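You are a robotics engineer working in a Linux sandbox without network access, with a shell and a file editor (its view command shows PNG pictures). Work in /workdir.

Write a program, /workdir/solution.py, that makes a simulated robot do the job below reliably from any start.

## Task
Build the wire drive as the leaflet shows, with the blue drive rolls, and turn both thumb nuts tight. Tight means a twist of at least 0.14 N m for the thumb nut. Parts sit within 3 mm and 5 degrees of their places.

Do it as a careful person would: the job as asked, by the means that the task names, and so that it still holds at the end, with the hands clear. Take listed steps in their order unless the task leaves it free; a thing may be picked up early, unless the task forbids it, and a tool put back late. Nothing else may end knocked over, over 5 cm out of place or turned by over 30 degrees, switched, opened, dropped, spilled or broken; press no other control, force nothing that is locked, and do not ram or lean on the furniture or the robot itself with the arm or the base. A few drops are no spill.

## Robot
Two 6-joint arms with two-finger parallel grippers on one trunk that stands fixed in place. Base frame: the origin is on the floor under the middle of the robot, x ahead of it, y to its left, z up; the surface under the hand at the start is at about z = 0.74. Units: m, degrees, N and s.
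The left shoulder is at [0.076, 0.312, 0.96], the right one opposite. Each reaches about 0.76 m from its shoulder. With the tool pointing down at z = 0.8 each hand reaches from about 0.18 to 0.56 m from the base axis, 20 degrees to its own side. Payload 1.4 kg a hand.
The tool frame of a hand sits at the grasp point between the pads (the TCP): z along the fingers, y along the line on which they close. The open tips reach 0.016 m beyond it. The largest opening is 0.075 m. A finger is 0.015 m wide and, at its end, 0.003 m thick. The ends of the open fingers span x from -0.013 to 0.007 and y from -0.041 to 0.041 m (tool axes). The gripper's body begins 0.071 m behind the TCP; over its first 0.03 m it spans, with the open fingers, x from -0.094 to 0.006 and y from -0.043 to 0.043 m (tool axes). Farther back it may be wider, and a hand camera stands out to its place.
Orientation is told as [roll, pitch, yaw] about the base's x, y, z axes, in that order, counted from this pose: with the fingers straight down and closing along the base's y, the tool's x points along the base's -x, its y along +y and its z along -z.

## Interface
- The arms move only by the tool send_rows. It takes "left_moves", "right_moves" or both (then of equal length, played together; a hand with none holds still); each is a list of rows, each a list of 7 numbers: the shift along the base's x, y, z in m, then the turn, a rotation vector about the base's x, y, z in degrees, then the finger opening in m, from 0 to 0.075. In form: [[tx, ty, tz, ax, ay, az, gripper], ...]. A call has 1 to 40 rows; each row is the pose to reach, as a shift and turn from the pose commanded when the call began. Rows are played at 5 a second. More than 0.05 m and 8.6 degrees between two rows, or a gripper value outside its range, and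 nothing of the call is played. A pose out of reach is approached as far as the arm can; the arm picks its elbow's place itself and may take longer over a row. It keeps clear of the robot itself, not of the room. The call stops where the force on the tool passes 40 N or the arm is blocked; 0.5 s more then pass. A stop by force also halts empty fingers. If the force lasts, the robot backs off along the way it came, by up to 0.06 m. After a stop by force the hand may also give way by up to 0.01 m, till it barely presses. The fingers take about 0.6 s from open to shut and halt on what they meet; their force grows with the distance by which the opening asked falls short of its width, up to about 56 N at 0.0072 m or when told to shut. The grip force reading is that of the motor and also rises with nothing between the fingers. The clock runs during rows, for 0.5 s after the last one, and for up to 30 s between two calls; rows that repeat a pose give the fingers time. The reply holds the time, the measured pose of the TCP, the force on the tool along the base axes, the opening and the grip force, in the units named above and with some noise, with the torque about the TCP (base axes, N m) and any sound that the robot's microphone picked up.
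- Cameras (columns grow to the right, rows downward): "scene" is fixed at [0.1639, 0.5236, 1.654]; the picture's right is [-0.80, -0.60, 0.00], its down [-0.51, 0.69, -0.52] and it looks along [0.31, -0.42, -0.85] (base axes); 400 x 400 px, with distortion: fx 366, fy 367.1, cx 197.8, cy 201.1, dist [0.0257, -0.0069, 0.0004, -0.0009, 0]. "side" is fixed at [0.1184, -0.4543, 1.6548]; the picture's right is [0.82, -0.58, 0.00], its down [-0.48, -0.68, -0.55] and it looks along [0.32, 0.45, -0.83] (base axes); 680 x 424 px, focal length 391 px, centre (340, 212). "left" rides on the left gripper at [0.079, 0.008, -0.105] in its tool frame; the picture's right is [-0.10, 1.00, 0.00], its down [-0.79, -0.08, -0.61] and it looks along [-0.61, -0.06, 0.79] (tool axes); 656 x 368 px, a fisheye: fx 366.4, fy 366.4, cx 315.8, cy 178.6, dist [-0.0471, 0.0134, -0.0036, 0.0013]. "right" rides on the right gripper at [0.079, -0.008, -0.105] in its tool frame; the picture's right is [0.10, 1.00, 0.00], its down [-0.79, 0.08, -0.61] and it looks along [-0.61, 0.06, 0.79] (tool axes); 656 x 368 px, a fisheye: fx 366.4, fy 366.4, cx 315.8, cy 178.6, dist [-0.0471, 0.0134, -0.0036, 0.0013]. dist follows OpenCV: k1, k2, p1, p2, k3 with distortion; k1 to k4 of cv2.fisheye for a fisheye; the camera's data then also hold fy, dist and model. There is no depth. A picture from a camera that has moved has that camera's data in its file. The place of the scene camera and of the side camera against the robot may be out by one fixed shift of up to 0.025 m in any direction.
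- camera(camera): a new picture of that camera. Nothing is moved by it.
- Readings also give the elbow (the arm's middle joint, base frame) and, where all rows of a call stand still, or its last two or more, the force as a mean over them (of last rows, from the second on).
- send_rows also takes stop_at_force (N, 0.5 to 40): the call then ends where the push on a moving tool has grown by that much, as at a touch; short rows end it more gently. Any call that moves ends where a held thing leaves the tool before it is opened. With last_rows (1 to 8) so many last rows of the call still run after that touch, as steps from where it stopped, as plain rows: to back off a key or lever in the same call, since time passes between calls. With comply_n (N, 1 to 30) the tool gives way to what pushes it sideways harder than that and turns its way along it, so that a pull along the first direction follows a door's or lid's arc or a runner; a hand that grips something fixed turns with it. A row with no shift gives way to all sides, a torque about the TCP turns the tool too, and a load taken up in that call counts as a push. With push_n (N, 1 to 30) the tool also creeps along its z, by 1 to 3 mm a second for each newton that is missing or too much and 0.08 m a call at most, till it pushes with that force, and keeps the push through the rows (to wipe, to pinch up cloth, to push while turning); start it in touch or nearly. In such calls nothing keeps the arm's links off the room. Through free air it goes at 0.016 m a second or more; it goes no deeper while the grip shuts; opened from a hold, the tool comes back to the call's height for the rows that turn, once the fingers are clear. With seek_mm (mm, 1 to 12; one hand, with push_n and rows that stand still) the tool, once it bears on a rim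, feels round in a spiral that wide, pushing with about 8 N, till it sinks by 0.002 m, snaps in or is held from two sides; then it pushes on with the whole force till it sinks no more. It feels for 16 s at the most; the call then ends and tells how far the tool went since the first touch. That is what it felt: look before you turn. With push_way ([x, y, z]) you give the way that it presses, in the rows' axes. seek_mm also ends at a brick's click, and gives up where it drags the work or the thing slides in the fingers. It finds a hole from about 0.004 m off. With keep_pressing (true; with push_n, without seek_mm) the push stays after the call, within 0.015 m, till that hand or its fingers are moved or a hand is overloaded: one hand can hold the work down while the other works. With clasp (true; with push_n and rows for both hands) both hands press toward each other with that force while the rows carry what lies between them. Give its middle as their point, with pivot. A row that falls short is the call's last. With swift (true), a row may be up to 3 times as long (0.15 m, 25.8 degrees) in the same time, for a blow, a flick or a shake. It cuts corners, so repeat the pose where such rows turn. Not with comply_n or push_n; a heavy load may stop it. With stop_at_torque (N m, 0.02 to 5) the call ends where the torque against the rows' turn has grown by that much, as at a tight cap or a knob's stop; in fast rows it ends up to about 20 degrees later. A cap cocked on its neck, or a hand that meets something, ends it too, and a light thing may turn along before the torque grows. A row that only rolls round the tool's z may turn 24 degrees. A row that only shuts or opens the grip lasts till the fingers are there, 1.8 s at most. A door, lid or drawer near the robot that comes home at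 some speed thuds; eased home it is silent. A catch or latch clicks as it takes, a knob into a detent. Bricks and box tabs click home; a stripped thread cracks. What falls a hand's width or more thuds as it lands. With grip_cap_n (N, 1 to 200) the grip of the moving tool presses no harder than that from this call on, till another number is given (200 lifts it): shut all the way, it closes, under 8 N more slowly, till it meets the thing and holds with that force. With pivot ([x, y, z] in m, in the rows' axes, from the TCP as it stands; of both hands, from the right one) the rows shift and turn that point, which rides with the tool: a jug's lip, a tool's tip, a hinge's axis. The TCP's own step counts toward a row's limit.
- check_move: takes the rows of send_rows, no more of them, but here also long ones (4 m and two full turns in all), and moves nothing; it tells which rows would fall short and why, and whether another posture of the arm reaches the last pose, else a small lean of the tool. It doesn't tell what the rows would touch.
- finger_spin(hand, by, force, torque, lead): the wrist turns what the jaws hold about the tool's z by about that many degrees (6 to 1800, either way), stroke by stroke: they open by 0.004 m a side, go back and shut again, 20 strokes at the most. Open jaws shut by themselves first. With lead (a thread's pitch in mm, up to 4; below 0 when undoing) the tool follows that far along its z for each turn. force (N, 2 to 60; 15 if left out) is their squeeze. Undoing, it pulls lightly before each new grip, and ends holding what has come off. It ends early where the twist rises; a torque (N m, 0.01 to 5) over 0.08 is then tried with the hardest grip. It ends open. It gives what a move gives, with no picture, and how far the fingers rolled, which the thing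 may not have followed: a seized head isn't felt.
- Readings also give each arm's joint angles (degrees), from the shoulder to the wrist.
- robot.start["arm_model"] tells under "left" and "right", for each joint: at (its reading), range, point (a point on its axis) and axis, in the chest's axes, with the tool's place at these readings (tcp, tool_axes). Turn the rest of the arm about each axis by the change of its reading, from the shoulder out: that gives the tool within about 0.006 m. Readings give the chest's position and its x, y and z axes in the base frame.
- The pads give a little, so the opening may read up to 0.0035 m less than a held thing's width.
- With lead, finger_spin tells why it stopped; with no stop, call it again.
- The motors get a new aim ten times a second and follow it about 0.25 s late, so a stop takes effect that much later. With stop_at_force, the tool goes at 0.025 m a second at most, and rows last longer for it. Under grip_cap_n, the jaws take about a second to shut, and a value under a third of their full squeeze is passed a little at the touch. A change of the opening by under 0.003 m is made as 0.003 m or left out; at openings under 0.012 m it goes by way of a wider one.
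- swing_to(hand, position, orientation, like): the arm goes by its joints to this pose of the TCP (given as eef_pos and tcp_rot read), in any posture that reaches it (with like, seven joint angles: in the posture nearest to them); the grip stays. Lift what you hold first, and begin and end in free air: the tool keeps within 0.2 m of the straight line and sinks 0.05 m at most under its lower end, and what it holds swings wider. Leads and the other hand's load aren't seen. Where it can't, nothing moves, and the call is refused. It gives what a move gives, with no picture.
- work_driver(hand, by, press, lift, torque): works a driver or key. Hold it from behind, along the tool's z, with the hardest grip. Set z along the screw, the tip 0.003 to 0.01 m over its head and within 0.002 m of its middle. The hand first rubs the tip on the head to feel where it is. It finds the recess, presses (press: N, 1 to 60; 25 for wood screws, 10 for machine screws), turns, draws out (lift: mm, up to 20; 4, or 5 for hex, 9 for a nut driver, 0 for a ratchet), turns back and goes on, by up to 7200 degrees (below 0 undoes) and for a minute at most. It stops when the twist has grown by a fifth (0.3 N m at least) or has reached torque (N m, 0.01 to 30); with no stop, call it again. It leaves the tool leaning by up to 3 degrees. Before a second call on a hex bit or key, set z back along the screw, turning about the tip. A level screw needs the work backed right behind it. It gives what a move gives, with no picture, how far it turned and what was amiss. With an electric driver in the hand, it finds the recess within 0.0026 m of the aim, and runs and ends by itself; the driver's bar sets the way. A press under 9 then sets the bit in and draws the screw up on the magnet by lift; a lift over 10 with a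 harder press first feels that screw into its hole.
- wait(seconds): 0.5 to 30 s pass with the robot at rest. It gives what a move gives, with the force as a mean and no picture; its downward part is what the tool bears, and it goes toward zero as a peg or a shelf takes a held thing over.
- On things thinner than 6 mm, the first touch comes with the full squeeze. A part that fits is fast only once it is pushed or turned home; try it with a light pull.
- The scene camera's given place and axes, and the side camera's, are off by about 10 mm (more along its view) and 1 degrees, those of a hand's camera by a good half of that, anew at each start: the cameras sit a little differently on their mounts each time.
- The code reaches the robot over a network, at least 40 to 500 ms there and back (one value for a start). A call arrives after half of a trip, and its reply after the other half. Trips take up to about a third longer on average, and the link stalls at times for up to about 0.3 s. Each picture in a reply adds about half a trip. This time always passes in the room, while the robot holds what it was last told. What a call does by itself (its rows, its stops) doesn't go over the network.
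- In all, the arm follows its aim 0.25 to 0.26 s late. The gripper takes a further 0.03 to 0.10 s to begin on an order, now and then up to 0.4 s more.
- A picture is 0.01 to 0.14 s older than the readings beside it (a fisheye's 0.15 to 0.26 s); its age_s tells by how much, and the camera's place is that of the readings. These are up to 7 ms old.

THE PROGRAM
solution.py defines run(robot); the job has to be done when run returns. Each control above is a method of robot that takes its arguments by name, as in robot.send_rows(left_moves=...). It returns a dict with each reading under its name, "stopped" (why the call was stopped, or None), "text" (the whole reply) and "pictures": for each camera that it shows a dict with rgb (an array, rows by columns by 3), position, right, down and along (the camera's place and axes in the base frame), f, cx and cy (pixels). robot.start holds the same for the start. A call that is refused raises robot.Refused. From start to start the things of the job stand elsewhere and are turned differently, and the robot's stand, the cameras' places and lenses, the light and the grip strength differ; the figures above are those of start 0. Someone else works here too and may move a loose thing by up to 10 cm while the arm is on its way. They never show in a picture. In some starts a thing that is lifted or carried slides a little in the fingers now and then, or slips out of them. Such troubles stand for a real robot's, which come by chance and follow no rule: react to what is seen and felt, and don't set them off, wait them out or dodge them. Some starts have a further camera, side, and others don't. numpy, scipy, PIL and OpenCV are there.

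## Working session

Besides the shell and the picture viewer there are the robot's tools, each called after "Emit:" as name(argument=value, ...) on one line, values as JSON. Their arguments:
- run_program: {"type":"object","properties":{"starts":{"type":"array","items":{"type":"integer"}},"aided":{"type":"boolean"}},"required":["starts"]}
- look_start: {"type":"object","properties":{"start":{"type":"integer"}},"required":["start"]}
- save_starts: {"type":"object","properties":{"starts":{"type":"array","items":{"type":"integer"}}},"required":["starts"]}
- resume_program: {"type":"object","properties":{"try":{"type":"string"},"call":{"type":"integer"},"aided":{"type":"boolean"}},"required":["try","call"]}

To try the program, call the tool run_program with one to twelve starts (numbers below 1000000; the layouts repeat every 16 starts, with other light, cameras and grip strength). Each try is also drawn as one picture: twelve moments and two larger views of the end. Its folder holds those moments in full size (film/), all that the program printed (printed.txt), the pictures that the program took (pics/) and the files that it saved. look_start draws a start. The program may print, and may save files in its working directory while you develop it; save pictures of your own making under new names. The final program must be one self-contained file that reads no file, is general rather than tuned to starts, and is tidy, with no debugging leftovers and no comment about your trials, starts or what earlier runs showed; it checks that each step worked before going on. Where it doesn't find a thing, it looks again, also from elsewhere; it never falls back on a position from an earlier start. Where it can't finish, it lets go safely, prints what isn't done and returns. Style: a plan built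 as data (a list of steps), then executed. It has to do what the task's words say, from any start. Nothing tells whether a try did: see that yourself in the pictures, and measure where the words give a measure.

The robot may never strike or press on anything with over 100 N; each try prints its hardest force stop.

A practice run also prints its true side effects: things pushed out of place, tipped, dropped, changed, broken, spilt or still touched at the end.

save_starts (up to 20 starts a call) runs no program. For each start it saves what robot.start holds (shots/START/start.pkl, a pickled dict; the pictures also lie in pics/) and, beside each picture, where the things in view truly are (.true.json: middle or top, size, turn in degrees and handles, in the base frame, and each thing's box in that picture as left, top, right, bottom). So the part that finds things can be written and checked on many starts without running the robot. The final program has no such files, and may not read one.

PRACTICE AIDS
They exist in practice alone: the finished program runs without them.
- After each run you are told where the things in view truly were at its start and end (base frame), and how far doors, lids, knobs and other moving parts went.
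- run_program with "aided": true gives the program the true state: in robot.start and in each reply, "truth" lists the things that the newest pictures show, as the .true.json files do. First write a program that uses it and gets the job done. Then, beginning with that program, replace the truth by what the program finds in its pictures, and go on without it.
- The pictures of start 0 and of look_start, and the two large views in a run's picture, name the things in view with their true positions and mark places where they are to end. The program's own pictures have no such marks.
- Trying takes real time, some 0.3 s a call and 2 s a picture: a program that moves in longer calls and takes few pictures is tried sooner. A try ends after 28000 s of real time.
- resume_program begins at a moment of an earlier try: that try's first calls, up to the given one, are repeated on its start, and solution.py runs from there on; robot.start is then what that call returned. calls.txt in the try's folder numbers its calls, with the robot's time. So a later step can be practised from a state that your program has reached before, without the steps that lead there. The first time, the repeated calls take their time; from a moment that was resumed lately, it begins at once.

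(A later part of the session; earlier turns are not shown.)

```bash
cd /workdir; cat src/a_math.py src/b_shape.py src/c_hand.py src/c_parts.py
```

```text
import functools
import itertools
import math

import cv2
import numpy as np
from scipy.spatial import ConvexHull


# ---------------------------------------------------------------- poses (4 x 4, millimetres)

DOWN = np.diag([-1.0, 1.0, -1.0, 1.0])
inv = np.linalg.inv
norm = np.linalg.norm


def unit(v):
    return np.asarray(v, float) / norm(v)


def wrap(degrees, period=360.0):
    return (degrees + period / 2) % period - period / 2


def rot(vector):
    return cv2.Rodrigues(np.asarray(vector, float).reshape(3, 1))[0]


def rotvec(matrix):
    r = matrix[:3, :3]
    v = np.array([r[2, 1] - r[1, 2], r[0, 2] - r[2, 0], r[1, 0] - r[0, 1]]) / 2
    sine, cosine = norm(v), (np.trace(r) - 1) / 2
    if sine < 1e-9:
        return v if cosine > 0 else cv2.Rodrigues(np.ascontiguousarray(r))[0].ravel()
    return v * math.atan2(sine, cosine) / sine


def pose(place=(0, 0, 0), axes=None):
    t = np.eye(4)
    t[:3, 3] = place
    if axes is not None:
        t[:3, :3] = axes[:3, :3]
    return t


def shift(x=0.0, y=0.0, z=0.0):
    return pose((x, y, z))


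def turn(axis, degrees):
    return pose(axes=rot(np.eye(3)["xyz".index(axis)] * math.radians(degrees)))


def twist(v):
    """The pose for a shift v[:3] and a rotation vector v[3:]."""
    return pose(v[:3], rot(v[3:]))


def untwist(t):
    return np.r_[t[:3, 3], rotvec(t)]


def apply(t, points):
    return np.asarray(points, float) @ t[:3, :3].T + t[:3, 3]


def heading(t):
    return math.degrees(math.atan2(t[1, 0] - t[0, 1], t[0, 0] + t[1, 1]))


def lean(t):
    return math.degrees(math.acos(min(1.0, max(-1.0, t[2, 2]))))


def angle(t):
    return math.degrees(norm(rotvec(t)))


def upright(t):
    return pose(t[:3, 3], turn("z", heading(t)))


def between(a, b, share):
    return pose(a[:3, 3] + share * (b[:3, 3] - a[:3, 3]),
                rot(share * rotvec(b @ inv(a))) @ a[:3, :3])


def cross(a, b):
    return a[..., [1, 2, 0]] * b[..., [2, 0, 1]] - a[..., [2, 0, 1]] * b[..., [1, 2, 0]]


# ---------------------------------------------------------------- shapes made of simple solids

ALONG = {"z": np.eye(4), "x": turn("y", 90), "y": turn("x", -90)}


class Shape:
    """Cylinders and convex blocks, with the edges that a camera can see on them."""

    def __init__(self, step=1.5):
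        self.step = step
        self.curves, self.barrels, self.cylinders, self.blocks, self.skin = [], [], [], [], []
        self.points = self.tangents = self.planes = None

    def line(self, a, b):
        a, b = np.asarray(a, float), np.asarray(b, float)
        n = max(2, round(norm(b - a) / self.step + 0.013))
        share = (np.arange(n)[:, None] + 0.5) / n
        self.curves.append((a + share * (b - a), np.tile(unit(b - a), (n, 1))))

    def loop(self, corners):
        for a, b in zip(corners, np.roll(corners, 1, axis=0)):
            self.line(a, b)

    def ring(self, centre, radius, axis="z"):
        n = max(12, round(2 * math.pi * radius / self.step))
        a = np.arange(n) * 2 * math.pi / n
        frame = pose(centre, ALONG[axis])
        self.curves.append((apply(frame, np.c_[radius * np.cos(a), radius * np.sin(a), 0 * a]),
                            np.c_[-np.sin(a), np.cos(a), 0 * a] @ frame[:3, :3].T))

    def cylinder(self, foot, radius, length, axis="z", rims=(0, 1), sides=True):
        frame = pose(foot, ALONG[axis])
        self.cylinders.append((frame, radius, length))
        for end in rims:
            self.ring(apply(frame, (0, 0, end * length)), radius, axis)
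        if sides:
            self.barrels.append((frame, radius, length))
        a, h = np.meshgrid(np.linspace(0, 2 * math.pi, max(8, int(radius * 2.5)), endpoint=False),
                           np.linspace(0, length, max(2, int(length / 3) + 1)))
        rim = np.c_[radius * np.cos(a).ravel(), radius * np.sin(a).ravel(), h.ravel()]
        self.skin += [apply(frame, rim * (k, k, 1)) for k in (1, 0.5)]

    def block(self, corners):
        corners = np.asarray(corners, float)
        planes = np.unique(ConvexHull(corners).equations.round(5), axis=0)
        self.blocks.append((planes, corners))

    def prism(self, outline, low, high, rims=(0, 1), sides=True):
        levels = [np.c_[outline, np.full(len(outline), float(z))] for z in (low, high)]
        self.block(np.vstack(levels))
        for end in rims:
            self.loop(levels[end])
        for a, b in zip(*levels) if sides else ():
            self.line(a, b)
        for level in levels:
            for a, b in zip(level, np.roll(level, 1, axis=0)):
                self.skin.append(np.linspace(a, b, max(2, int(norm(b - a) / 3))))

    def box(self, xs, ys, zs, **options):
        self.prism(rectangle(xs, ys), *zs, **options)

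    def done(self):
        self.points, self.tangents = (np.vstack(c) for c in zip(*self.curves))
        self.skin = np.vstack(self.skin) if self.skin else self.points
        everything = np.vstack([self.points, self.skin] + [c for _, c in self.blocks])
        self.centre = (everything.min(0) + everything.max(0)) / 2
        self.radius = norm(everything - self.centre, axis=1).max()
        return self

    def edges(self, eye):
        """Points and tangents of the fixed edges and of the barrels' outlines as seen from eye."""
        points, tangents = [self.points], [self.tangents]
        for frame, radius, length in self.barrels:
            e = (eye - frame[:3, 3]) @ frame[:3, :3]
            spread = math.acos(min(1.0, radius / max(math.hypot(e[0], e[1]), 1e-6)))
            n = max(2, round(length / self.step + 0.013))
            for a in math.atan2(e[1], e[0]) + np.array([-spread, spread]):
                foot = apply(frame, (radius * math.cos(a), radius * math.sin(a), 0))
                points.append(foot + np.outer((np.arange(n) + 0.5) * length / n, frame[:3, 2]))
                tangents.append(np.tile(frame[:3, 2], (n, 1)))
        return np.vstack(points), np.vstack(tangents)

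    def hides(self, eye, points, grow=-0.15):
        """Which of the points lie behind a solid, seen from eye."""
        way = points - eye
        reach = norm(way, axis=1)
        way = way / reach[:, None]
        along = way @ (self.centre - eye)
        near = (norm(self.centre - eye) ** 2 - along ** 2 < (self.radius + 3) ** 2) & (along - self.radius < reach)
        hidden = np.zeros(len(points), bool)
        if not near.any():
            return hidden
        way, reach = way[near], reach[near] - 0.3
        hit = np.zeros(len(way), bool)
        for frame, radius, length in self.cylinders:
            e, d = (eye - frame[:3, 3]) @ frame[:3, :3], way @ frame[:3, :3] + 1e-9
            a, b = d[:, 0] ** 2 + d[:, 1] ** 2, d[:, 0] * e[0] + d[:, 1] * e[1]
            square = b * b - a * (e[0] ** 2 + e[1] ** 2 - (radius + grow) ** 2)
            root = np.sqrt(np.maximum(square, 0))
            low, high = (-grow - e[2]) / d[:, 2], (length + grow - e[2]) / d[:, 2]
            enter = np.maximum(np.maximum((-b - root) / a, np.minimum(low, high)), 0)
            hit |= enter < np.minimum(np.minimum((root - b) / a, np.maximum(low, high)), reach)
        for planes, _ in self.blocks:
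            slope = way @ planes[:, :3].T + 1e-9
            meets = (grow - planes[:, :3] @ eye - planes[:, 3]) / slope
            enter = np.where(slope < 0, meets, 0).max(1)
            hit |= enter < np.minimum(np.where(slope > 0, meets, 1e9).min(1), reach)
        hidden[near] = hit
        return hidden

    def distance(self, points):
        """About how far each point lies outside the solids (below 0 inside)."""
        least = np.full(len(points), 1e3)
        for frame, radius, length in self.cylinders:
            p = (points - frame[:3, 3]) @ frame[:3, :3]
            out, over = np.hypot(p[:, 0], p[:, 1]) - radius, np.abs(p[:, 2] - length / 2) - length / 2
            least = np.minimum(least, np.where((out > 0) & (over > 0), np.hypot(out, over), np.maximum(out, over)))
        for planes, _ in self.blocks:
            least = np.minimum(least, (points @ planes[:, :3].T + planes[:, 3]).max(1))
        return least


def rectangle(xs, ys):
    return np.array([(xs[0], ys[0]), (xs[1], ys[0]), (xs[1], ys[1]), (xs[0], ys[1])], float)


# ---------------------------------------------------------------- the hand, in its tool frame

TIP = 18.3
FINGER = {16.0: (-0.8, 2.7), -9.6: (0.7, 7.3), -26.0: (1.7, 14.1), -33.0: (2.1, 17.0),
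          -40.0: (2.5, 19.9), -48.0: (3.0, 23.3), -62.0: (3.8, 23.3)}
FINGER_BLOCKS = (((7, 16.0), (-3, 16.0), (7, -9.6), (-28.6, -9.6)),
                 ((7, -9.6), (-28.6, -9.6), (-45, -26.0), (7, -48.0), (-45, -48.0), (7, -62.0), (-45, -62.0)),
                 ((-45, -26.0), (-75, -33.0), (-94, -40.0), (-94, -62.0), (-45, -62.0)))


@functools.lru_cache(maxsize=64)
def hand_shape(opening):
    """Both fingers at this opening, and the gripper's body."""
    s = Shape(1.0)
    for side in (-1, 1):
        def corner(x, z, outer):
            return x, side * (opening / 2 + FINGER[z][outer]), z

        for block in FINGER_BLOCKS:
            s.block([corner(x, z, outer) for x, z in block for outer in (0, 1)])
        path = [corner(7, z, outer) for z, outer in ((-48.0, 0), (16.0, 0), (16.0, 1), (-9.6, 1), (-48.0, 1), (-62.0, 1))]
        for a, b in list(zip(path, path[1:])) + [(corner(-3, 16.0, 0), end) for end in (corner(7, 16.0, 0), corner(-45, -26.0, 0))]:
            s.line(a, b)
    s.box((-94, 7), (-opening / 2 - 23, opening / 2 + 23), (-72, -62), rims=(), sides=False)
    s.box((-94, 7), (-45, 45), (-101, -66), rims=(), sides=False)
    s.cylinder((-44, 0, -200), 31, 100, rims=(), sides=False)
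    return s.done()


@functools.lru_cache(maxsize=64)
def hand_cloud(opening):
    """Points on the hand's surface, close together at the fingertips, for collision checks."""
    points = []
    heights = sorted(FINGER)
    for z in np.r_[TIP, 16:-12:-2.5, -14:-63:-6]:
        far = np.interp(z, (-40, -33, -26, 16), (-94, -75, -45, -3))
        xs = np.linspace(far, 7, max(4, min(9, int((7 - far) / 3.5))))
        for outer in (0, 1):
            y = opening / 2 + np.interp(z, heights, [FINGER[h][outer] for h in heights])
            points += [(x, side * y, z) for x in xs for side in (-1, 1)]
    points += [(x, y, z) for x in np.linspace(-94, 7, 8) for y in np.linspace(-45, 45, 7) for z in (-64, -101)]
    points += [(79 + x, y, -105 + z) for x in (-16, 16) for y in (-24, 0, 24) for z in (-16, 16)]
    return np.array(points)


# ---------------------------------------------------------------- the wire drive
# The plate's frame: x along the wire from inlet to outlet, y towards the motor, z up from its top face.
# A part's frame has its origin in its foot, under its bore where it has one, and lies like the plate's when fitted.

TABLE = -50.0
SMALL_PIN = (0.0, -33.5)
STUDS = ((-31.0, -20.2), (31.0, -20.2))
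ARM_PINS = ((-14.0, 46.2), (14.0, 46.2))
SIDE_PINS = ((-69.9, 19.2), (69.9, 19.2))
MIDDLE_POCKET, INLET_POCKET = (0.0, 0.0), (-68.9, 0.0)


def plate_shape():
    s = Shape(2.0)
    s.box((-87.9, 87.9), (-57.9, 61.9), (-11.4, 0))
    s.cylinder((*SMALL_PIN, 0), 3.9, 14.5)
    for side, stud, arm_pin, side_pin in zip((-1, 1), STUDS, ARM_PINS, SIDE_PINS):
        s.ring((side * 79.9, -49.7, 0), 3.85)
        s.cylinder((*stud, 0), 4.95, 20)
        s.cylinder((*stud, 20), 3.65, 8.1, rims=(1,))
        s.cylinder((*arm_pin, 0), 3.9, 28.9)
        s.cylinder((*side_pin, 0), 2.9, 21)
    for (x, y), (a, b) in ((MIDDLE_POCKET, (12.4, 7.35)), (INLET_POCKET, (10.3, 8.35))):
        s.loop(np.c_[rectangle((x - a, x + a), (y - b, y + b)), np.zeros(4)])
    s.box((60.1, 77.4), (-7.45, 7.45), (0, 21.8))
    s.cylinder((77.4, 0, 14.4), 5.25, 32.1, "x")
    s.cylinder((48, 0, 14.4), 2.1, 12.1, "x")
    s.cylinder((0, 43, -28.8), 16.4, 78.2, "y", rims=(1,))
    s.box((-36.8, 36.8), (-47.6, 43), (-44.7, -11.4), rims=(), sides=False)
    s.box((-69.9, 69.9), (-57.5, 60), (TABLE, -44.7), rims=(1,), sides=False)
    s.box((-98, 98), (-11, 11), (TABLE, -42), rims=(), sides=False)
    return s.done()


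def gear_shape(teeth, tip, root, hub, bore, height):
    s = Shape(0.9)
    a = (np.arange(teeth)[:, None] + (-0.39, -0.12, 0.12, 0.39)).ravel() * 2 * math.pi / teeth
    r = np.tile((root, tip, tip, root), teeth)
    s.loop(np.c_[r * np.cos(a), r * np.sin(a), np.full(len(a), 8.3)])
    s.cylinder((0, 0, 0), root + 0.5, 8.2, rims=(), sides=False)
    s.cylinder((0, 0, 8.3), hub, height - 8.3, rims=(1,))
    s.ring((0, 0, height), bore)
    return s.done()


def roll_shape():
    s = Shape(1.2)
    s.cylinder((0, 0, 0.3), 19.95, 11.3)
    s.ring((0, 0, 11.6), 11.35)
    for z in (4.85, 7.15):
        s.ring((0, 0, z), 19.95)
    return s.done()


def nut_shape():
    s = Shape(0.9)
    s.cylinder((0, 0, 0.3), 13.1, 14.5)
    s.ring((0, 0, 14.8), 4.5)
    return s.done()


def middle_guide_shape():
    s = Shape(1.2)
    s.box((-11.85, 11.85), (-6.87, 6.87), (0.2, 33.8))
    return s.done()


def inlet_guide_shape():
    s = Shape(1.2)
    s.box((-9.78, 9.78), (-7.72, 7.72), (0.1, 33.9))
    s.cylinder((9.78, 0, 20.8), 1.7, 10.9, "x", rims=(1,))
    s.cylinder((-22, 0, 20.8), 4.5, 12.2, "x", rims=(1,), sides=False)
    s.cylinder((-22, 0, 20.8), 7.25, 3, "x", rims=(0,), sides=False)
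    return s.done()


def arm_shape(side):
    """A pressure arm whose fork points to that side."""
    s = Shape(1.2)
    flip = np.array([side, 1])
    cheek = np.array([(10.2, 5.4), (6.6, -25.9), (9.4, -34.1), (14.6, -36.7), (22.4, -36.0), (42.2, -3.4), (42.2, 5.4)])
    s.cylinder((0, 0, 0), 10.6, 27.4, rims=(1,))
    s.ring((0, 0, 27.4), 4.2)
    s.prism(rectangle((15.9, 39.6), (-8.1, 3.7)) * flip, 27.9, 42)
    s.cylinder((side * 16.7, -26, 8.2), 20, 11)
    s.ring((side * 16.7, -26, 27.9), 4.9)
    s.prism(cheek * flip, 22.5, 27.9, rims=(1,), sides=False)
    s.prism(cheek * flip, 0, 4.7, rims=(), sides=False)
    for z in (4.7, 22.5):
        s.line((*cheek[4] * flip, z), (*cheek[5] * flip, z))
    s.prism(rectangle((10.2, 42.2), (-4.5, 5.4)) * flip, 0, 22.5, rims=(), sides=False)
    s.prism(rectangle((42.2, 66), (-4.5, 5.6)) * flip, 0, 7.4)
    for prong in ((42.2, 51.9), (60.2, 66)):
        s.prism(rectangle(prong, (-4.5, 5.6)) * flip, 7.4, 21.3, rims=(1,))
    return s.done()


def tensioner_shape():
    s = Shape(1.2)
    s.cylinder((0, 0, 0.3), 8.1, 23.3)
    s.ring((0, 0, 23.6), 3.35)
    s.cylinder((0, 7, 12), 2.2, 28, "y", rims=())
    s.cylinder((0, 35, 12), 6.3, 5.5, "y")
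    s.cylinder((0, 40.5, 12), 11.55, 22.8, "y")
    return s.done()
```

```bash
cd /workdir; cat src/d_kinds.py src/d_view.py src/e_chain.py
```

```text
class Kind:
    """A kind of part and how it is taken: about an upright through hold, with the fingertips down to one of the floors.

    widths maps the directions of closing that are allowed (degrees from the part's y) to the width between the pads.
    """

    def __init__(self, name, shape, floors, widths, hold=(0, 0), period=360):
        self.name, self.shape, self.floors, self.widths, self.hold, self.period = name, shape, floors, widths, hold, period
        self.height = shape.skin[:, 2].max()
        self.round, self.flat = period < 90, len(widths) <= 4


def all_round(width):
    return dict.fromkeys(range(0, 360, 15), width)


PLATE = plate_shape()
SMALL_GEAR = Kind("small gear", gear_shape(12, 13.45, 11.95, 8.96, 4.03, 18), (9.8,), all_round(18), period=30)
LARGE_GEAR = Kind("large gear", gear_shape(20, 20.9, 19.15, 10.67, 5.07, 20), (10.2,), all_round(21.3), period=18)
BLUE_ROLL = Kind("blue drive roll", roll_shape(), (2.0,), all_round(40), period=0)
YELLOW_ROLL = Kind("yellow drive roll", BLUE_ROLL.shape, (2.0,), all_round(40), period=0)
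NUT = Kind("thumb nut", nut_shape(), (3.5,), all_round(26), period=0)
MIDDLE_GUIDE = Kind("middle wire guide", middle_guide_shape(), (20.0, 25.0), {0: 13.8, 90: 23.7, 180: 13.8, 270: 23.7}, period=180)
INLET_GUIDE = Kind("inlet guide", inlet_guide_shape(), (20.0, 25.0), {0: 15.5, 180: 15.5})
LEFT_ARM = Kind("left-hand pressure arm", arm_shape(-1), (30.0, 33.5), {0: 11.8, 90: 23.7, 180: 11.8, 270: 23.7}, (-27.7, -2.2))
RIGHT_ARM = Kind("right-hand pressure arm", arm_shape(1), (30.0, 33.5), {0: 11.8, 90: 23.7, 180: 11.8, 270: 23.7}, (27.7, -2.2))
TENSIONER = Kind("tensioner", tensioner_shape(), (11.0, 15.7), all_round(16.2))


# ---------------------------------------------------------------- pictures and fitting shapes to them

class View:
    """One picture with its lens; frame is the camera's pose in the base frame."""

    def __init__(self, picture):
        self.rgb = np.asarray(picture["rgb"])[:, :, :3]
        self.size = np.array(self.rgb.shape[1::-1])
        self.focal = np.array([picture["f"], picture.get("fy") or picture["f"]], float)
        self.middle = np.array([picture["cx"], picture["cy"]], float) - 0.5
        self.fisheye = picture.get("model") == "fisheye"
        given = picture.get("dist")
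        self.dist = np.zeros(5) if given is None else np.asarray(given, float)
        u, _, v = np.linalg.svd(np.array([picture[k] for k in ("right", "down", "along")], float).T)
        self.given = pose(np.asarray(picture["position"], float) * 1000, u @ v)
        self.frame = self.given
        self.covers = []
        self.tints = self._tensor = self._maps = None

    def pixels(self, points):
        """Pixels of points given in the camera's own frame."""
        d = self.dist
        if self.fisheye:
            r = np.hypot(points[..., 0], points[..., 1]) + 1e-9
            t = np.arctan2(r, points[..., 2])
            s = t * t
            flat = points[..., :2] * (t * (1 + s * (d[0] + s * (d[1] + s * (d[2] + s * d[3])))) / r)[..., None]
        else:
            flat = points[..., :2] / np.maximum(points[..., 2:], 1e-6)
            s = np.minimum((flat ** 2).sum(-1, keepdims=True), 2.0)
            flat = flat * (1 + s * (d[0] + s * (d[1] + s * d[4])))
        return flat * self.focal + self.middle

    def project(self, points):
        return self.pixels(apply(inv(self.frame), points))

    def rays(self, pixels):
        """Directions in the base frame."""
        d = self.dist
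        flat = (np.asarray(pixels, float) - self.middle) / self.focal
        bent = norm(flat, axis=-1, keepdims=True) + 1e-9
        t = bent
        for _ in range(6):
            s = t * t
            t = bent / (1 + s * (d[0] + s * (d[1] + s * (d[2] + s * d[3] if self.fisheye else d[4]))))
        t = t if self.fisheye else np.arctan(t)
        return np.concatenate([flat / bent * np.sin(t), np.cos(t)], -1) @ self.frame[:3, :3].T

    def on_level(self, pixels, z):
        way = self.rays(pixels)
        return self.frame[:3, 3] + way * (z - self.frame[2, 3]) / np.minimum(way[..., 2:], -1e-3)

    def inside(self, pixels, margin=2):
        return np.all((pixels >= margin) & (pixels <= self.size - 1 - margin), axis=-1)

    @property
    def tensor(self):
        """Squared colour gradients (xx, xy, yy) at twice the picture's size, in units of a faint edge."""
        if self._tensor is None:
            colour = self.rgb.astype(np.float32) * np.float32(110 / np.clip(np.median(self.rgb[..., 1]), 50, 160))
            colour = cv2.transform(colour, np.float32([[0.4, 0.4, 0.2], [0.6, -0.6, 0], [0.3, 0.3, -0.6]]))
            colour = cv2.GaussianBlur(cv2.resize(colour, None, fx=2, fy=2, interpolation=cv2.INTER_CUBIC), (0, 0), 1.0)
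            gx, gy = (cv2.Scharr(colour, cv2.CV_32F, *order, scale=1 / 16) for order in ((1, 0), (0, 1)))
            add = np.ones((1, 3), np.float32)
            tensor = cv2.merge([cv2.transform(a * b, add) for a, b in ((gx, gx), (gx, gy), (gy, gy))])
            grain = math.sqrt(np.percentile(tensor[::7, ::7, 0] + tensor[::7, ::7, 2], 35))
            self._tensor = tensor / np.float32((2.0 + 1.5 * grain) ** 2)
        return self._tensor

    def strength(self, pixels, normals):
        """Gradient across the normals, and how purely it runs that way; pixels is (n, m, 2)."""
        t = cv2.remap(self.tensor, (pixels * 2 + 0.5).astype(np.float32), None, cv2.INTER_LINEAR)
        x, y = normals[:, :1], normals[:, 1:]
        across = np.maximum(t[..., 0] * x * x + 2 * t[..., 1] * x * y + t[..., 2] * y * y, 0)
        return np.sqrt(across), across / (t[..., 0] + t[..., 2] + 1e-6)

    def candidates(self, pixels, normals, reach):
        """Offsets along the normals of the edges within reach, and their weights."""
        offsets = np.arange(-reach - 0.5, reach + 0.6, 0.5)
        s, pure = self.strength(pixels[:, None] + offsets[None, :, None] * normals[:, None], normals)
        a, b, c = s[:, :-2], s[:, 1:-1], s[:, 2:]
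        peak = (b > a) & (b >= c)
        fine = 0.25 * (c - a) / np.maximum(2 * b - a - c, 1e-6)
        return offsets[1:-1] + np.where(peak, fine, 0), peak * pure[:, 1:-1] ** 5 * b * b / (1 + b * b)

    @property
    def maps(self):
        """Thinned and blurred edges for each of eight directions, at half size."""
        if self._maps is None:
            t = cv2.resize(self.tensor, tuple(map(int, self.size)), interpolation=cv2.INTER_AREA)
            total = t[..., 0] + t[..., 2] + 1e-6
            self._maps = []
            for a in np.arange(8) * math.pi / 8:
                x, y = math.cos(a), math.sin(a)
                across = t[..., 0] * x * x + 2 * t[..., 1] * x * y + t[..., 2] * y * y
                pure = (across / total) ** 2
                edge = cv2.dilate(pure ** 2 * pure * across / (3 + across), np.ones((2, 2), np.uint8), anchor=(0, 0))[::2, ::2]
                self._maps.append(cv2.GaussianBlur(edge, (0, 0), 0.9) - 0.7 * cv2.GaussianBlur(edge, (0, 0), 4))
            self._maps = np.array(self._maps)
        return self._maps


def outline(view, shape, place, others=()):
    """The shape's visible edge points: in its own frame, their pixels, the normals there, and pixels per mm."""
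    to_camera = inv(view.frame) @ place
    eye = inv(to_camera)[:3, 3]
    points, tangents = shape.edges(eye)
    seen = apply(to_camera, points)
    keep = (seen[:, 2] > 5) & view.inside(view.pixels(seen), 3)
    points, tangents = points[keep], tangents[keep]
    keep = ~shape.hides(eye, points)
    for group, grow in ((others, 0.4), (view.covers, 1.2)):
        for other, where in group:
            if keep.any():
                change = inv(where) @ place
                keep[keep] = ~other.hides(apply(change, eye), apply(change, points[keep]), grow)
    points, tangents = points[keep], tangents[keep]
    seen = apply(to_camera, points)
    pixels = view.pixels(seen)
    way = view.pixels(seen + 0.1 * tangents @ to_camera[:3, :3].T) - pixels
    length = norm(way, axis=1) + 1e-9
    return points, pixels, np.c_[-way[:, 1], way[:, 0]] / length[:, None], length * 10


def evidence(view, shape, place, others, sigma):
    """Normal equations for a small move of the shape in its own frame; its matched and its whole edge length."""
    points, pixels, normals, scale = outline(view, shape, place, others)
    if len(points) < 4:
        return np.zeros((6, 6)), np.zeros(6), 0.0, 0.0
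    offsets, weights = view.candidates(pixels, normals, math.ceil(2.5 * sigma))
    weights = weights * np.exp(-offsets ** 2 / (2 * sigma ** 2))
    total = weights.sum(1)
    miss = (weights * offsets).sum(1) / (total + 1e-9)
    length = np.minimum(scale * shape.step, 5.0)
    trust = total / (total + 0.15) * length / (12 * sigma ** 2)
    to_camera = inv(view.frame) @ place
    seen = apply(to_camera, points)
    slope = np.stack([((view.pixels(seen + 0.01 * to_camera[:3, k]) - pixels) * normals).sum(1) for k in range(3)], 1) * 100
    rows = np.hstack([slope, cross(points, slope)])
    return (rows.T * trust) @ rows, rows.T @ (trust * miss), (weights.max(1) * length).sum(), length.sum()


class Fit:
    def __init__(self, place, score, length, information):
        self.place, self.score, self.length, self.information = place, score, length, information


def belief(shifts, turns):
    """Information for standard deviations along (mm) and about (degrees) a shape's own axes."""
    return np.diag(np.r_[np.broadcast_to(shifts, 3), np.radians(np.broadcast_to(turns, 3))] ** -2.0)


def fit(views, shape, start, prior, others=(), expected=None, sigmas=(3, 2, 1.4, 1, 0.8, 0.8)):
    """Moves the shape from start until its edges lie on those of the pictures."""
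    place, expected = start, start if expected is None else expected
    for sigma in sigmas:
        for _ in range(2):
            left, right, matched, length = map(sum, zip(*(evidence(v, shape, place, others, sigma) for v in views)))
            step = np.linalg.solve(left + prior, right - prior @ untwist(inv(expected) @ place))
            place = place @ twist(step)
            if step @ left @ step < 0.05:
                break
    return Fit(place, matched / max(length, 1e-6), length, left)


def best_slides(view, shape, place, others, reach, count=3):
    """The slides of the shape's picture, within reach pixels, at which its edges match best."""
    _, pixels, normals, scale = outline(view, shape, place, others)
    if len(pixels) < 8:
        return []
    pick = slice(None, None, max(1, len(pixels) // 300))
    pixels, normals, scale = pixels[pick], normals[pick], np.minimum(scale[pick] * shape.step, 5.0)
    r = int(reach / 2) + 1
    maps = np.pad(view.maps, ((0, 0), (r, r + 1), (r, r + 1)))
    way = np.round(np.arctan2(normals[:, 1], normals[:, 0]) * 8 / math.pi).astype(int) % 8
    total = np.zeros((2 * r + 1, 2 * r + 1), np.float32)
    for k, (u, v), weight in zip(way, np.round((pixels - 0.5) / 2).astype(int), scale / scale.sum()):
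        total += maps[k, v:v + 2 * r + 1, u:u + 2 * r + 1] * np.float32(weight)
    rows, columns = np.nonzero(total >= cv2.dilate(total, np.ones((5, 5), np.uint8)))
    order = np.argsort(-total[rows, columns])[:count]
    middle = pixels.mean(0)
    return [(total[rows[i], columns[i]], middle, middle + 2.0 * np.array([columns[i] - r, rows[i] - r])) for i in order]


def swung(view, place, old, new):
    """The place turned about the camera so that what showed at pixel old shows at pixel new."""
    about = pose(view.frame[:3, 3])
    return about @ pose(axes=rot(cross(view.rays(old), view.rays(new)))) @ inv(about) @ place


# ---------------------------------------------------------------- an arm's joints

JOINTS = [0, 1, 3, 4, 5, 6]


class Chain:
    """The six joints of one arm: a swivel, three parallel hinges, and two wrist axes that meet."""

    def __init__(self, start, side):
        model = start["arm_model"][side]
        chest = pose(np.array(start["chest position"]) * 1000, np.array(start["chest axes"]).T)
        self.rest = np.array(model["at"], float)[JOINTS]
        self.range = np.array(model["range"], float)[JOINTS]
        self.points = apply(chest, np.array(model["point"])[JOINTS] * 1000)
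        self.axes = np.array([unit(chest[:3, :3] @ a) for a in np.array(model["axis"])[JOINTS]])
        u, _, v = np.linalg.svd(np.array(model["tool_axes"]).T)
        self.tool = chest @ pose(np.array(model["tcp"]) * 1000, u @ v)
        along = np.linalg.lstsq(np.c_[self.axes[5], -self.axes[4]], self.points[4] - self.points[5], rcond=None)[0]
        wrist = self.points[5] + along[0] * self.axes[5]
        self.wrist = apply(inv(self.tool), wrist)
        self.base = self.points[0] * (1, 1, 0)
        out = cross(self.axes[1], np.array([0, 0, 1.0]))
        joints = [complex(p[2], (p - self.base) @ out) for p in (*self.points[1:4], wrist)]
        self.shoulder, self.links = joints[0], np.abs(np.diff(joints))
        self.zero = 0.0
        self.signs = np.array([np.sign(self.axes[0, 2]), 1, 1, 1, 1, 1])
        for k in (4, 5):
            change = self.solve(self.forward(self.rest + np.eye(6)[k])) - self.solve(self.tool)
            self.signs[k] = np.sign(change[k])
        self.zero = self.rest - self.solve(self.tool)

    def frames(self, q):
        """How each link has moved from its rest, and the joints' points and axes."""
        moved, points, axes = np.eye(4), [], []
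        for point, axis, change in zip(self.points, self.axes, np.radians(q - self.rest)):
            points.append(apply(moved, point))
            axes.append(moved[:3, :3] @ axis)
            r = rot(axis * change)
            moved = moved @ pose(point - r @ point, r)
        return moved, np.array(points), np.array(axes)

    def forward(self, q):
        return self.frames(q)[0] @ self.tool

    def solve(self, tool):
        """The joint angles for a tool pose; out of reach, the elbow's angle falls below its range."""
        wrist = apply(tool, self.wrist) - self.base
        swivel = math.atan2(wrist[1], wrist[0])
        out, side = np.array([math.cos(swivel), math.sin(swivel), 0]), np.array([-math.sin(swivel), math.cos(swivel), 0])
        z = tool[:3, 2]
        last = complex(z[2], z @ out)
        span = complex(wrist[2], wrist @ out) - self.links[2] * last / abs(last) - self.shoulder
        a, b = self.links[:2]
        cosine = (abs(span) ** 2 - a * a - b * b) / (2 * a * b)
        bend = math.acos(max(cosine, -1.0)) if cosine < 1 else -math.sqrt(2 * (cosine - 1))
        upper = np.angle(span) - math.atan2(b * math.sin(bend), a + b * math.cos(bend))
        hinge = unit(cross(side, z))
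        roll = math.atan2(tool[:3, 1] @ hinge, tool[:3, 0] @ hinge)
        angles = np.degrees([swivel, upper, bend, np.angle(last) - upper - bend, math.asin(z @ side), roll])
        middle = self.range.mean(1)
        return middle + wrap(self.signs * angles + self.zero - middle)
```

```bash
cd /workdir; cat src/f_arm.py src/g_find.py src/h_bench.py
```

```text
# ---------------------------------------------------------------- moving one arm

# The joints stick within about these angles of their aim. Shaking the aim by as much lets them creep to it.
STICKING = np.array([0.28, 0.62, -0.52, 0.6, 0.4, 0.45])
FADING = (2.2, -2.0, 1.8, -1.6, 1.4, -1.2, 1.0, -0.8, 0.0, 0.0)
TABLE_HEIGHT = 740.0
DEGREES = np.r_[np.ones(3), np.full(3, math.pi / 180)]


class Trouble(Exception):
    """A step did not work out."""


def read_pose(reply, side):
    roll, pitch, yaw = reply[side + "_tcp_rot"]
    return pose(np.array(reply[side + "_eef_pos"]) * 1000, turn("z", yaw) @ turn("y", pitch) @ turn("x", roll) @ DOWN)


def pointing(yaw, tilt):
    """The tool pointing down, then tipped away from its camera and turned about the upright."""
    return turn("z", yaw) @ turn("y", -tilt) @ DOWN


def mount_of(view, tool, opening):
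    """The camera's true pose in the tool's frame, from where the fingers show in its picture."""
    view.frame = given = inv(tool) @ view.given
    shape, fits = hand_shape(round(opening)), []
    for depth in (-14, -7, 0, 7, 14):
        place = pose(given[:3, 2] * depth)
        for _, old, new in best_slides(view, shape, place, (), 50, 2):
            start = pose(place[:3, 3] + (view.rays(new) - view.rays(old)) * 110)
            fits.append(fit([view], shape, start, belief(7, 0.35), expected=np.eye(4), sigmas=(4, 3, 2, 1.4, 1, 0.8)))
    return inv(max(fits, key=lambda f: f.score).place) @ given


class Arm:
    """Moves the tool to true poses, making up for the joints' friction and for the errors of their readings."""

    def __init__(self, robot, side, start):
        self.robot, self.side = robot, side
        self.chain = Chain(start, side)
        self.errors = np.zeros(12)
        self.sag = np.array([0, -0.2, -0.12, 0, 0, 0])
        self.note(start)
        self.command = self.read
        self.outward = 1 if side == "left" else -1
        self.home = self.polar(40 * self.outward, 270, TABLE_HEIGHT + 250, 0)
        self.asked = min(self.opening, 75.0)
        self.mount = mount_of(View(start["pictures"][side]), self.read, self.opening)

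    def polar(self, bearing, radius, height, tilt):
        """The tool's pose this far from the arm's foot, facing away from it."""
        return pose(apply(pose(self.chain.base, turn("z", bearing)), (radius, 0, height)), pointing(bearing, tilt))

    def note(self, reply):
        self.reply = reply
        self.read = read_pose(reply, self.side)
        self.opening = reply[self.side + "_opening"] * 1000
        self.force = np.array(reply[self.side + "_contact_force"], float)

    def true(self, angles, errors):
        """The tool's pose at these readings, given the six joints' offsets and the flange's shift and turn."""
        return self.chain.forward(angles + errors[:6]) @ twist(errors[6:] * DEGREES)

    def angles(self, tool):
        """The readings at which the tool truly has this pose."""
        return self.chain.solve(tool @ inv(twist(self.errors[6:] * DEGREES))) - self.errors[:6]

    @property
    def tool(self):
        return self.true(self.chain.solve(self.read), self.errors)

    @property
    def aim(self):
        return self.true(self.chain.solve(self.command) - self.sag, self.errors)

    def look(self):
        view = View(self.robot.camera(camera=self.side)["pictures"][self.side])
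        view.arm, view.angles = self, self.chain.solve(self.read)
        view.tool = self.tool
        view.frame = view.tool @ self.mount
        view.covers = [(hand_shape(round(self.opening)), view.tool)]
        return view

    def play(self, tools, shakes=(), opening=None, **options):
        """Sends the poses as rows, the last of them shaken."""
        self.asked = self.asked if opening is None else float(np.clip(opening, 0, 75))
        shakes = np.r_[np.zeros(len(tools) - len(shakes)), shakes]
        low, high = (self.chain.range + (2, -2)).T
        commands = [self.chain.forward(np.clip(self.angles(tool) + self.sag + STICKING * shake, low + (0, 0, 8, 0, 0, 0), high))
                    for tool, shake in zip(tools, shakes)]
        for first in range(0, len(commands), 40):
            part = commands[first:first + 40]
            rows = [[*((c[:3, 3] - self.command[:3, 3]) / 1000).tolist(),
                     *np.degrees(rotvec(c @ inv(self.command))).tolist(), self.asked / 1000] for c in part]
            self.note(self.robot.send_rows(**{self.side + "_moves": rows}, **options))
            self.command = part[-1]
            if self.reply["stopped"] or "out of reach" in self.reply["text"]:
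                self.command = self.read
                return False
        return True

    def way(self, *goals, step=40.0, begin=None):
        """Poses along straight lines that bend round the arm's own foot, turning as the joints do."""
        here, tools = self.aim if begin is None else begin, []
        for goal in goals:
            a, b = self.angles(here), self.angles(goal)
            turned = sum(angle(self.chain.forward(a + (b - a) * (k + 1) / 4) @ inv(self.chain.forward(a + (b - a) * k / 4)))
                         for k in range(4))
            count = max(math.ceil(norm(goal[:3, 3] - here[:3, 3]) / step), math.ceil(turned / 6.5), 1)
            least = min(330, *(norm((end[:3, 3] - self.chain.base)[:2]) for end in (here, goal)))
            for share in np.arange(1, count) / count:
                point = here[:3, 3] + share * (goal[:3, 3] - here[:3, 3]) - self.chain.base
                point[:2] *= max(1, least / norm(point[:2]))
                tools.append(pose(point + self.chain.base, self.true(a + share * (b - a), self.errors)))
            tools.append(goal)
            here = goal
        return tools

    def go(self, *goals, opening=None, step=40.0):
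        if not self.play(self.way(*goals, step=step) + [goals[-1]], opening=opening):
            raise Trouble("the %s arm was stopped: %s" % (self.side, self.reply["stopped"] or "out of reach"))

    def settle(self, *goals, opening=None, step=40.0):
        """Goes there and comes to rest in the middle of the friction, so that further small moves are exact."""
        if not self.play(self.way(*goals, step=step) + [goals[-1]] * (len(FADING) + 1), FADING, opening):
            raise Trouble("the %s arm was stopped: %s" % (self.side, self.reply["stopped"] or "out of reach"))
        self.sag += 0.3 * np.clip(self.chain.solve(self.command) - self.chain.solve(self.read) - self.sag, -0.4, 0.4)

    def grip(self, opening, **options):
        self.play([self.aim], opening=opening, **options)


# ---------------------------------------------------------------- finding things on the green mat

def tints(view):
    """Per pixel, against the mat: the logarithms of red / green, of blue / green and of the brightness."""
    if view.tints is None:
        logs = np.log(cv2.GaussianBlur(view.rgb.astype(np.float32), (0, 0), 0.7) + 4)
        raw = np.dstack([logs[..., 0] - logs[..., 1], logs[..., 2] - logs[..., 1], logs[..., 1]])
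        sample = raw[::3, ::3].reshape(-1, 3)
        green = -(sample[:, 0] + sample[:, 1]) / 2
        sample = sample[(green > 0.13) & (green < 0.33) & (sample[:, 0] < -0.02) & (sample[:, 1] < -0.08) & (sample[:, 2] > 3.6)]
        view.tints = raw - np.float32(np.median(sample, axis=0) if len(sample) > 200 else (-0.2, -0.25, 4.6))
    return view.tints


def plate_guesses(views, count=3):
    """Likely places of the plate, best first: a grey rectangle with mat all round. It may lie the other way round."""
    cell = 4.0
    xs, ys = np.arange(60, 900, cell), np.arange(-760, 760, cell)
    grid = np.dstack([*np.meshgrid(xs, ys), np.full((len(ys), len(xs)), TABLE_HEIGHT - TABLE)])
    grey, mat, seen = np.zeros((3,) + grid.shape[:2], np.float32)
    for view in views:
        u, v, light = cv2.split(tints(view))
        pixels = view.project(grid).astype(np.float32)
        free = view.inside(pixels) & (apply(inv(view.frame), grid)[..., 2] > 50)
        for shape, place in view.covers:
            free[free] = ~shape.hides(apply(inv(place), view.frame[:3, 3]), apply(inv(place), grid[free]), 1.0)
        free &= cv2.remap(light, pixels, None, cv2.INTER_LINEAR) > -0.6
        for total, mask in ((grey, (np.hypot(u - 0.3, v - 0.13) < 0.16) & (light < 0.85)), (mat, np.hypot(u, v) < 0.12)):
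            total += free * cv2.remap(mask.astype(np.float32), pixels, None, cv2.INTER_LINEAR)
        seen += free
    grey, mat = (2 * grey - seen) / (seen + 0.2), (mat - 0.7 * grey) / (seen + 0.2)
    x, y = np.meshgrid(*[np.arange(-40, 41) * cell] * 2)
    yaws, scores = np.arange(-180, 0, 5), []
    for a in np.radians(yaws):
        out = np.maximum(np.abs(x * math.cos(a) + y * math.sin(a)) - 88, np.abs(y * math.cos(a) - x * math.sin(a)) - 60)
        inner, rim = np.float32(out < 0), np.float32((out > 0) & (out < 30))
        scores.append(cv2.filter2D(grey, -1, inner / inner.sum()) + cv2.filter2D(mat, -1, rim / rim.sum()))
    best, guesses = np.max(scores, axis=0), []
    for _ in range(count):
        row, column = np.unravel_index(best.argmax(), best.shape)
        guesses.append(pose(grid[row, column], turn("z", yaws[np.argmax([s[row, column] for s in scores])])))
        best[norm(grid - grid[row, column], axis=2) < 100] = -9
    return guesses


# ---------------------------------------------------------------- what is known of the bench

TRAVEL_HEIGHT = TABLE_HEIGHT + 135
TILTS = (0, 8, 16, 24, 32, 40)
SPREADS = np.r_[1.2, 1.0, 1.0, 1.5, 2.0, 1.5, 1.0, 1.0, 1.0, 0.3, 0.3, 0.3]


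class Thing:
    def __init__(self, kind, place):
        self.kind, self.place = kind, place


def grip_pose(kind, closing, tilt, floor):
    """The tool's pose in the part's frame."""
    tool = pointing(closing, tilt)
    tips = apply(tool, ((7, 0, TIP), (-3, 0, TIP)))
    pad = apply(tool, (1, 0, 12))
    return shift(kind.hold[0] - pad[0], kind.hold[1] - pad[1], floor - tips[:, 2].min()) @ tool


def strain(arm, tool):
    """How awkward this pose is for the arm: 0 is easy, from 1 on it is out of bounds."""
    q = arm.angles(tool)
    low, high = arm.chain.range.T
    margin = np.minimum(q - low, high - q)
    wrist, camera = apply(tool, arm.chain.wrist), apply(tool, (79, 0, -105))
    return max(0.0, (48 - q[2]) / 30, (22 - margin.min()) / 18, (230 - min(wrist[0], camera[0])) / 60,
               (260 - norm((wrist - arm.chain.base)[:2])) / 100)


class Bench:
    """The plate, the loose things and the fitted ones, and the arms' errors as they show against the plate."""

    def __init__(self, arms):
        self.arms = arms
        self.plate = None
        self.sights, self.loose, self.fitted = [], [], []

    def assembly(self, plate=None):
        plate = self.plate if plate is None else plate
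        return [(PLATE, plate)] + [(thing.kind.shape, plate @ thing.place) for thing in self.fitted]

    def solids(self, without=None):
        return self.assembly() + [(t.kind.shape, t.place) for t in self.loose if t is not without]

    def add_sight(self, view, found):
        """Takes in one more view of the plate, and fits the plate's place and both arms' errors to all of them."""
        weight = inv(inv(found.information + belief(50, 20)) * 2 + inv(belief(0.3, 0.1)))
        self.sights.append((view.arm, view.angles, inv(found.place) @ view.tool, weight))
        self.plate = upright(found.place) if self.plate is None else self.plate
        state = np.r_[self.plate[:3, 3], heading(self.plate), np.concatenate([arm.errors for arm in self.arms])]
        prior = np.r_[0, 0, 1.5 ** -2, 0, np.tile(SPREADS ** -2.0, len(self.arms))]
        for _ in range(3 if len(self.sights) < 4 else 2):
            left, right = np.diag(prior), -prior * (state - np.eye(len(state))[2] * (TABLE_HEIGHT - TABLE))
            for arm, angles, seen, weight in self.sights:
                own = np.r_[0:4, 4 + 12 * self.arms.index(arm) + np.arange(12)]

                def miss(x):
                    return untwist(seen @ inv(arm.true(angles, x[4:])) @ pose(x[:3], turn("z", x[3])))

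                now = miss(state[own])
                slope = np.array([miss(state[own] + 0.01 * e) - now for e in np.eye(16)]).T * 100
                trust = weight / (1 + now @ weight @ now / 400) if len(self.sights) > 3 and seen is not self.sights[-1][2] else weight
                left[np.ix_(own, own)] += slope.T @ trust @ slope
                right[own] -= slope.T @ trust @ now
            state = state + np.linalg.solve(left, right)
        self.plate = pose(state[:3], turn("z", state[3]))
        for k, arm in enumerate(self.arms):
            arm.errors = state[4 + 12 * k:16 + 12 * k]

    def clearance(self, tool, opening, without=None, rises=(0, 12, 25, 45)):
        """The least distance of the hand from all else, here and on its way up."""
        cloud = apply(tool, hand_cloud(round(opening)))
        least = cloud[:, 2].min() - (self.plate[2, 3] + TABLE) + 6
        cloud = np.vstack([cloud + (0, 0, rise) for rise in rises])
        for shape, place in self.solids(without):
            points = apply(inv(place), cloud)
            points = points[norm(points - shape.centre, axis=1) < shape.radius + 10]
            if len(points):
                least = min(least, shape.distance(points).min())
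        return least

    def cost(self, arm, tool, opening, without=None):
        worst = strain(arm, tool)
        if max(worst, strain(arm, pose((*tool[:2, 3], TRAVEL_HEIGHT), tool))) >= 1:
            return math.inf
        room = self.clearance(tool, opening, without)
        return math.inf if room < 0.8 else 3 * worst ** 2 + max(0, 7 - room) ** 2 / 10 + (arm.angles(tool)[5] / 110) ** 2

    def carries(self, thing, goal):
        """Ways to carry the thing to the goal, best first: cost, arm, grip, width, and its places at both ends."""
        kind, ways = thing.kind, []
        for arm in self.arms:
            for tilt, floor in itertools.product(TILTS, kind.floors):
                ends = []
                for place, gap in ((thing.place, 14), (goal, 7)):
                    ends.append({closing: self.cost(arm, place @ grip_pose(kind, closing, tilt, floor), width + gap, thing)
                                 for closing, width in kind.widths.items()})
                first, last = ends
                for closing, width in kind.widths.items():
                    other = min(last, key=last.get) if kind.round else closing
                    ways.append((first[closing] + last[other] + ((tilt - 10) / 22) ** 2 + (floor - kind.floors[0]) / 6, arm, grip_pose(kind, closing, tilt, floor),
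                                 width, goal @ turn("z", other - closing)))
        return sorted((way for way in ways if way[0] < math.inf), key=lambda way: way[0])


def viewpoint(target, yaw, tilt, distance):
    """The tool's pose from which its camera sees the target beside the fingers, from this far."""
    tool = pointing(yaw, tilt)
    return pose(target - apply(tool, (79 - 0.45 * distance, 0, -105 + 0.89 * distance)), tool)


def bearing(arm, point):
    x, y = point[:2] - arm.chain.base[:2]
    return math.degrees(math.atan2(y, x))


def search(view, shape, guesses, reach, prior, others=(), count=3):
    """The best fit of the shape within reach pixels of any of the guesses."""
    starts = [(score, swung(view, guess, old, new)) for guess in guesses
              for score, old, new in best_slides(view, shape, guess, others, reach, 2)]
    fits = [fit([view], shape, start, prior, others, sigmas=(4, 3, 2, 1.4, 1, 0.8))
            for _, start in sorted(starts, key=lambda s: -s[0])[:count]]
    return max(fits, key=lambda f: f.score, default=Fit(guesses[0], 0.0, 0.0, np.zeros((6, 6))))


def nearer(view, place, share):
    eye = view.frame[:3, 3]
    return pose(eye + share * (place[:3, 3] - eye), place)
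```

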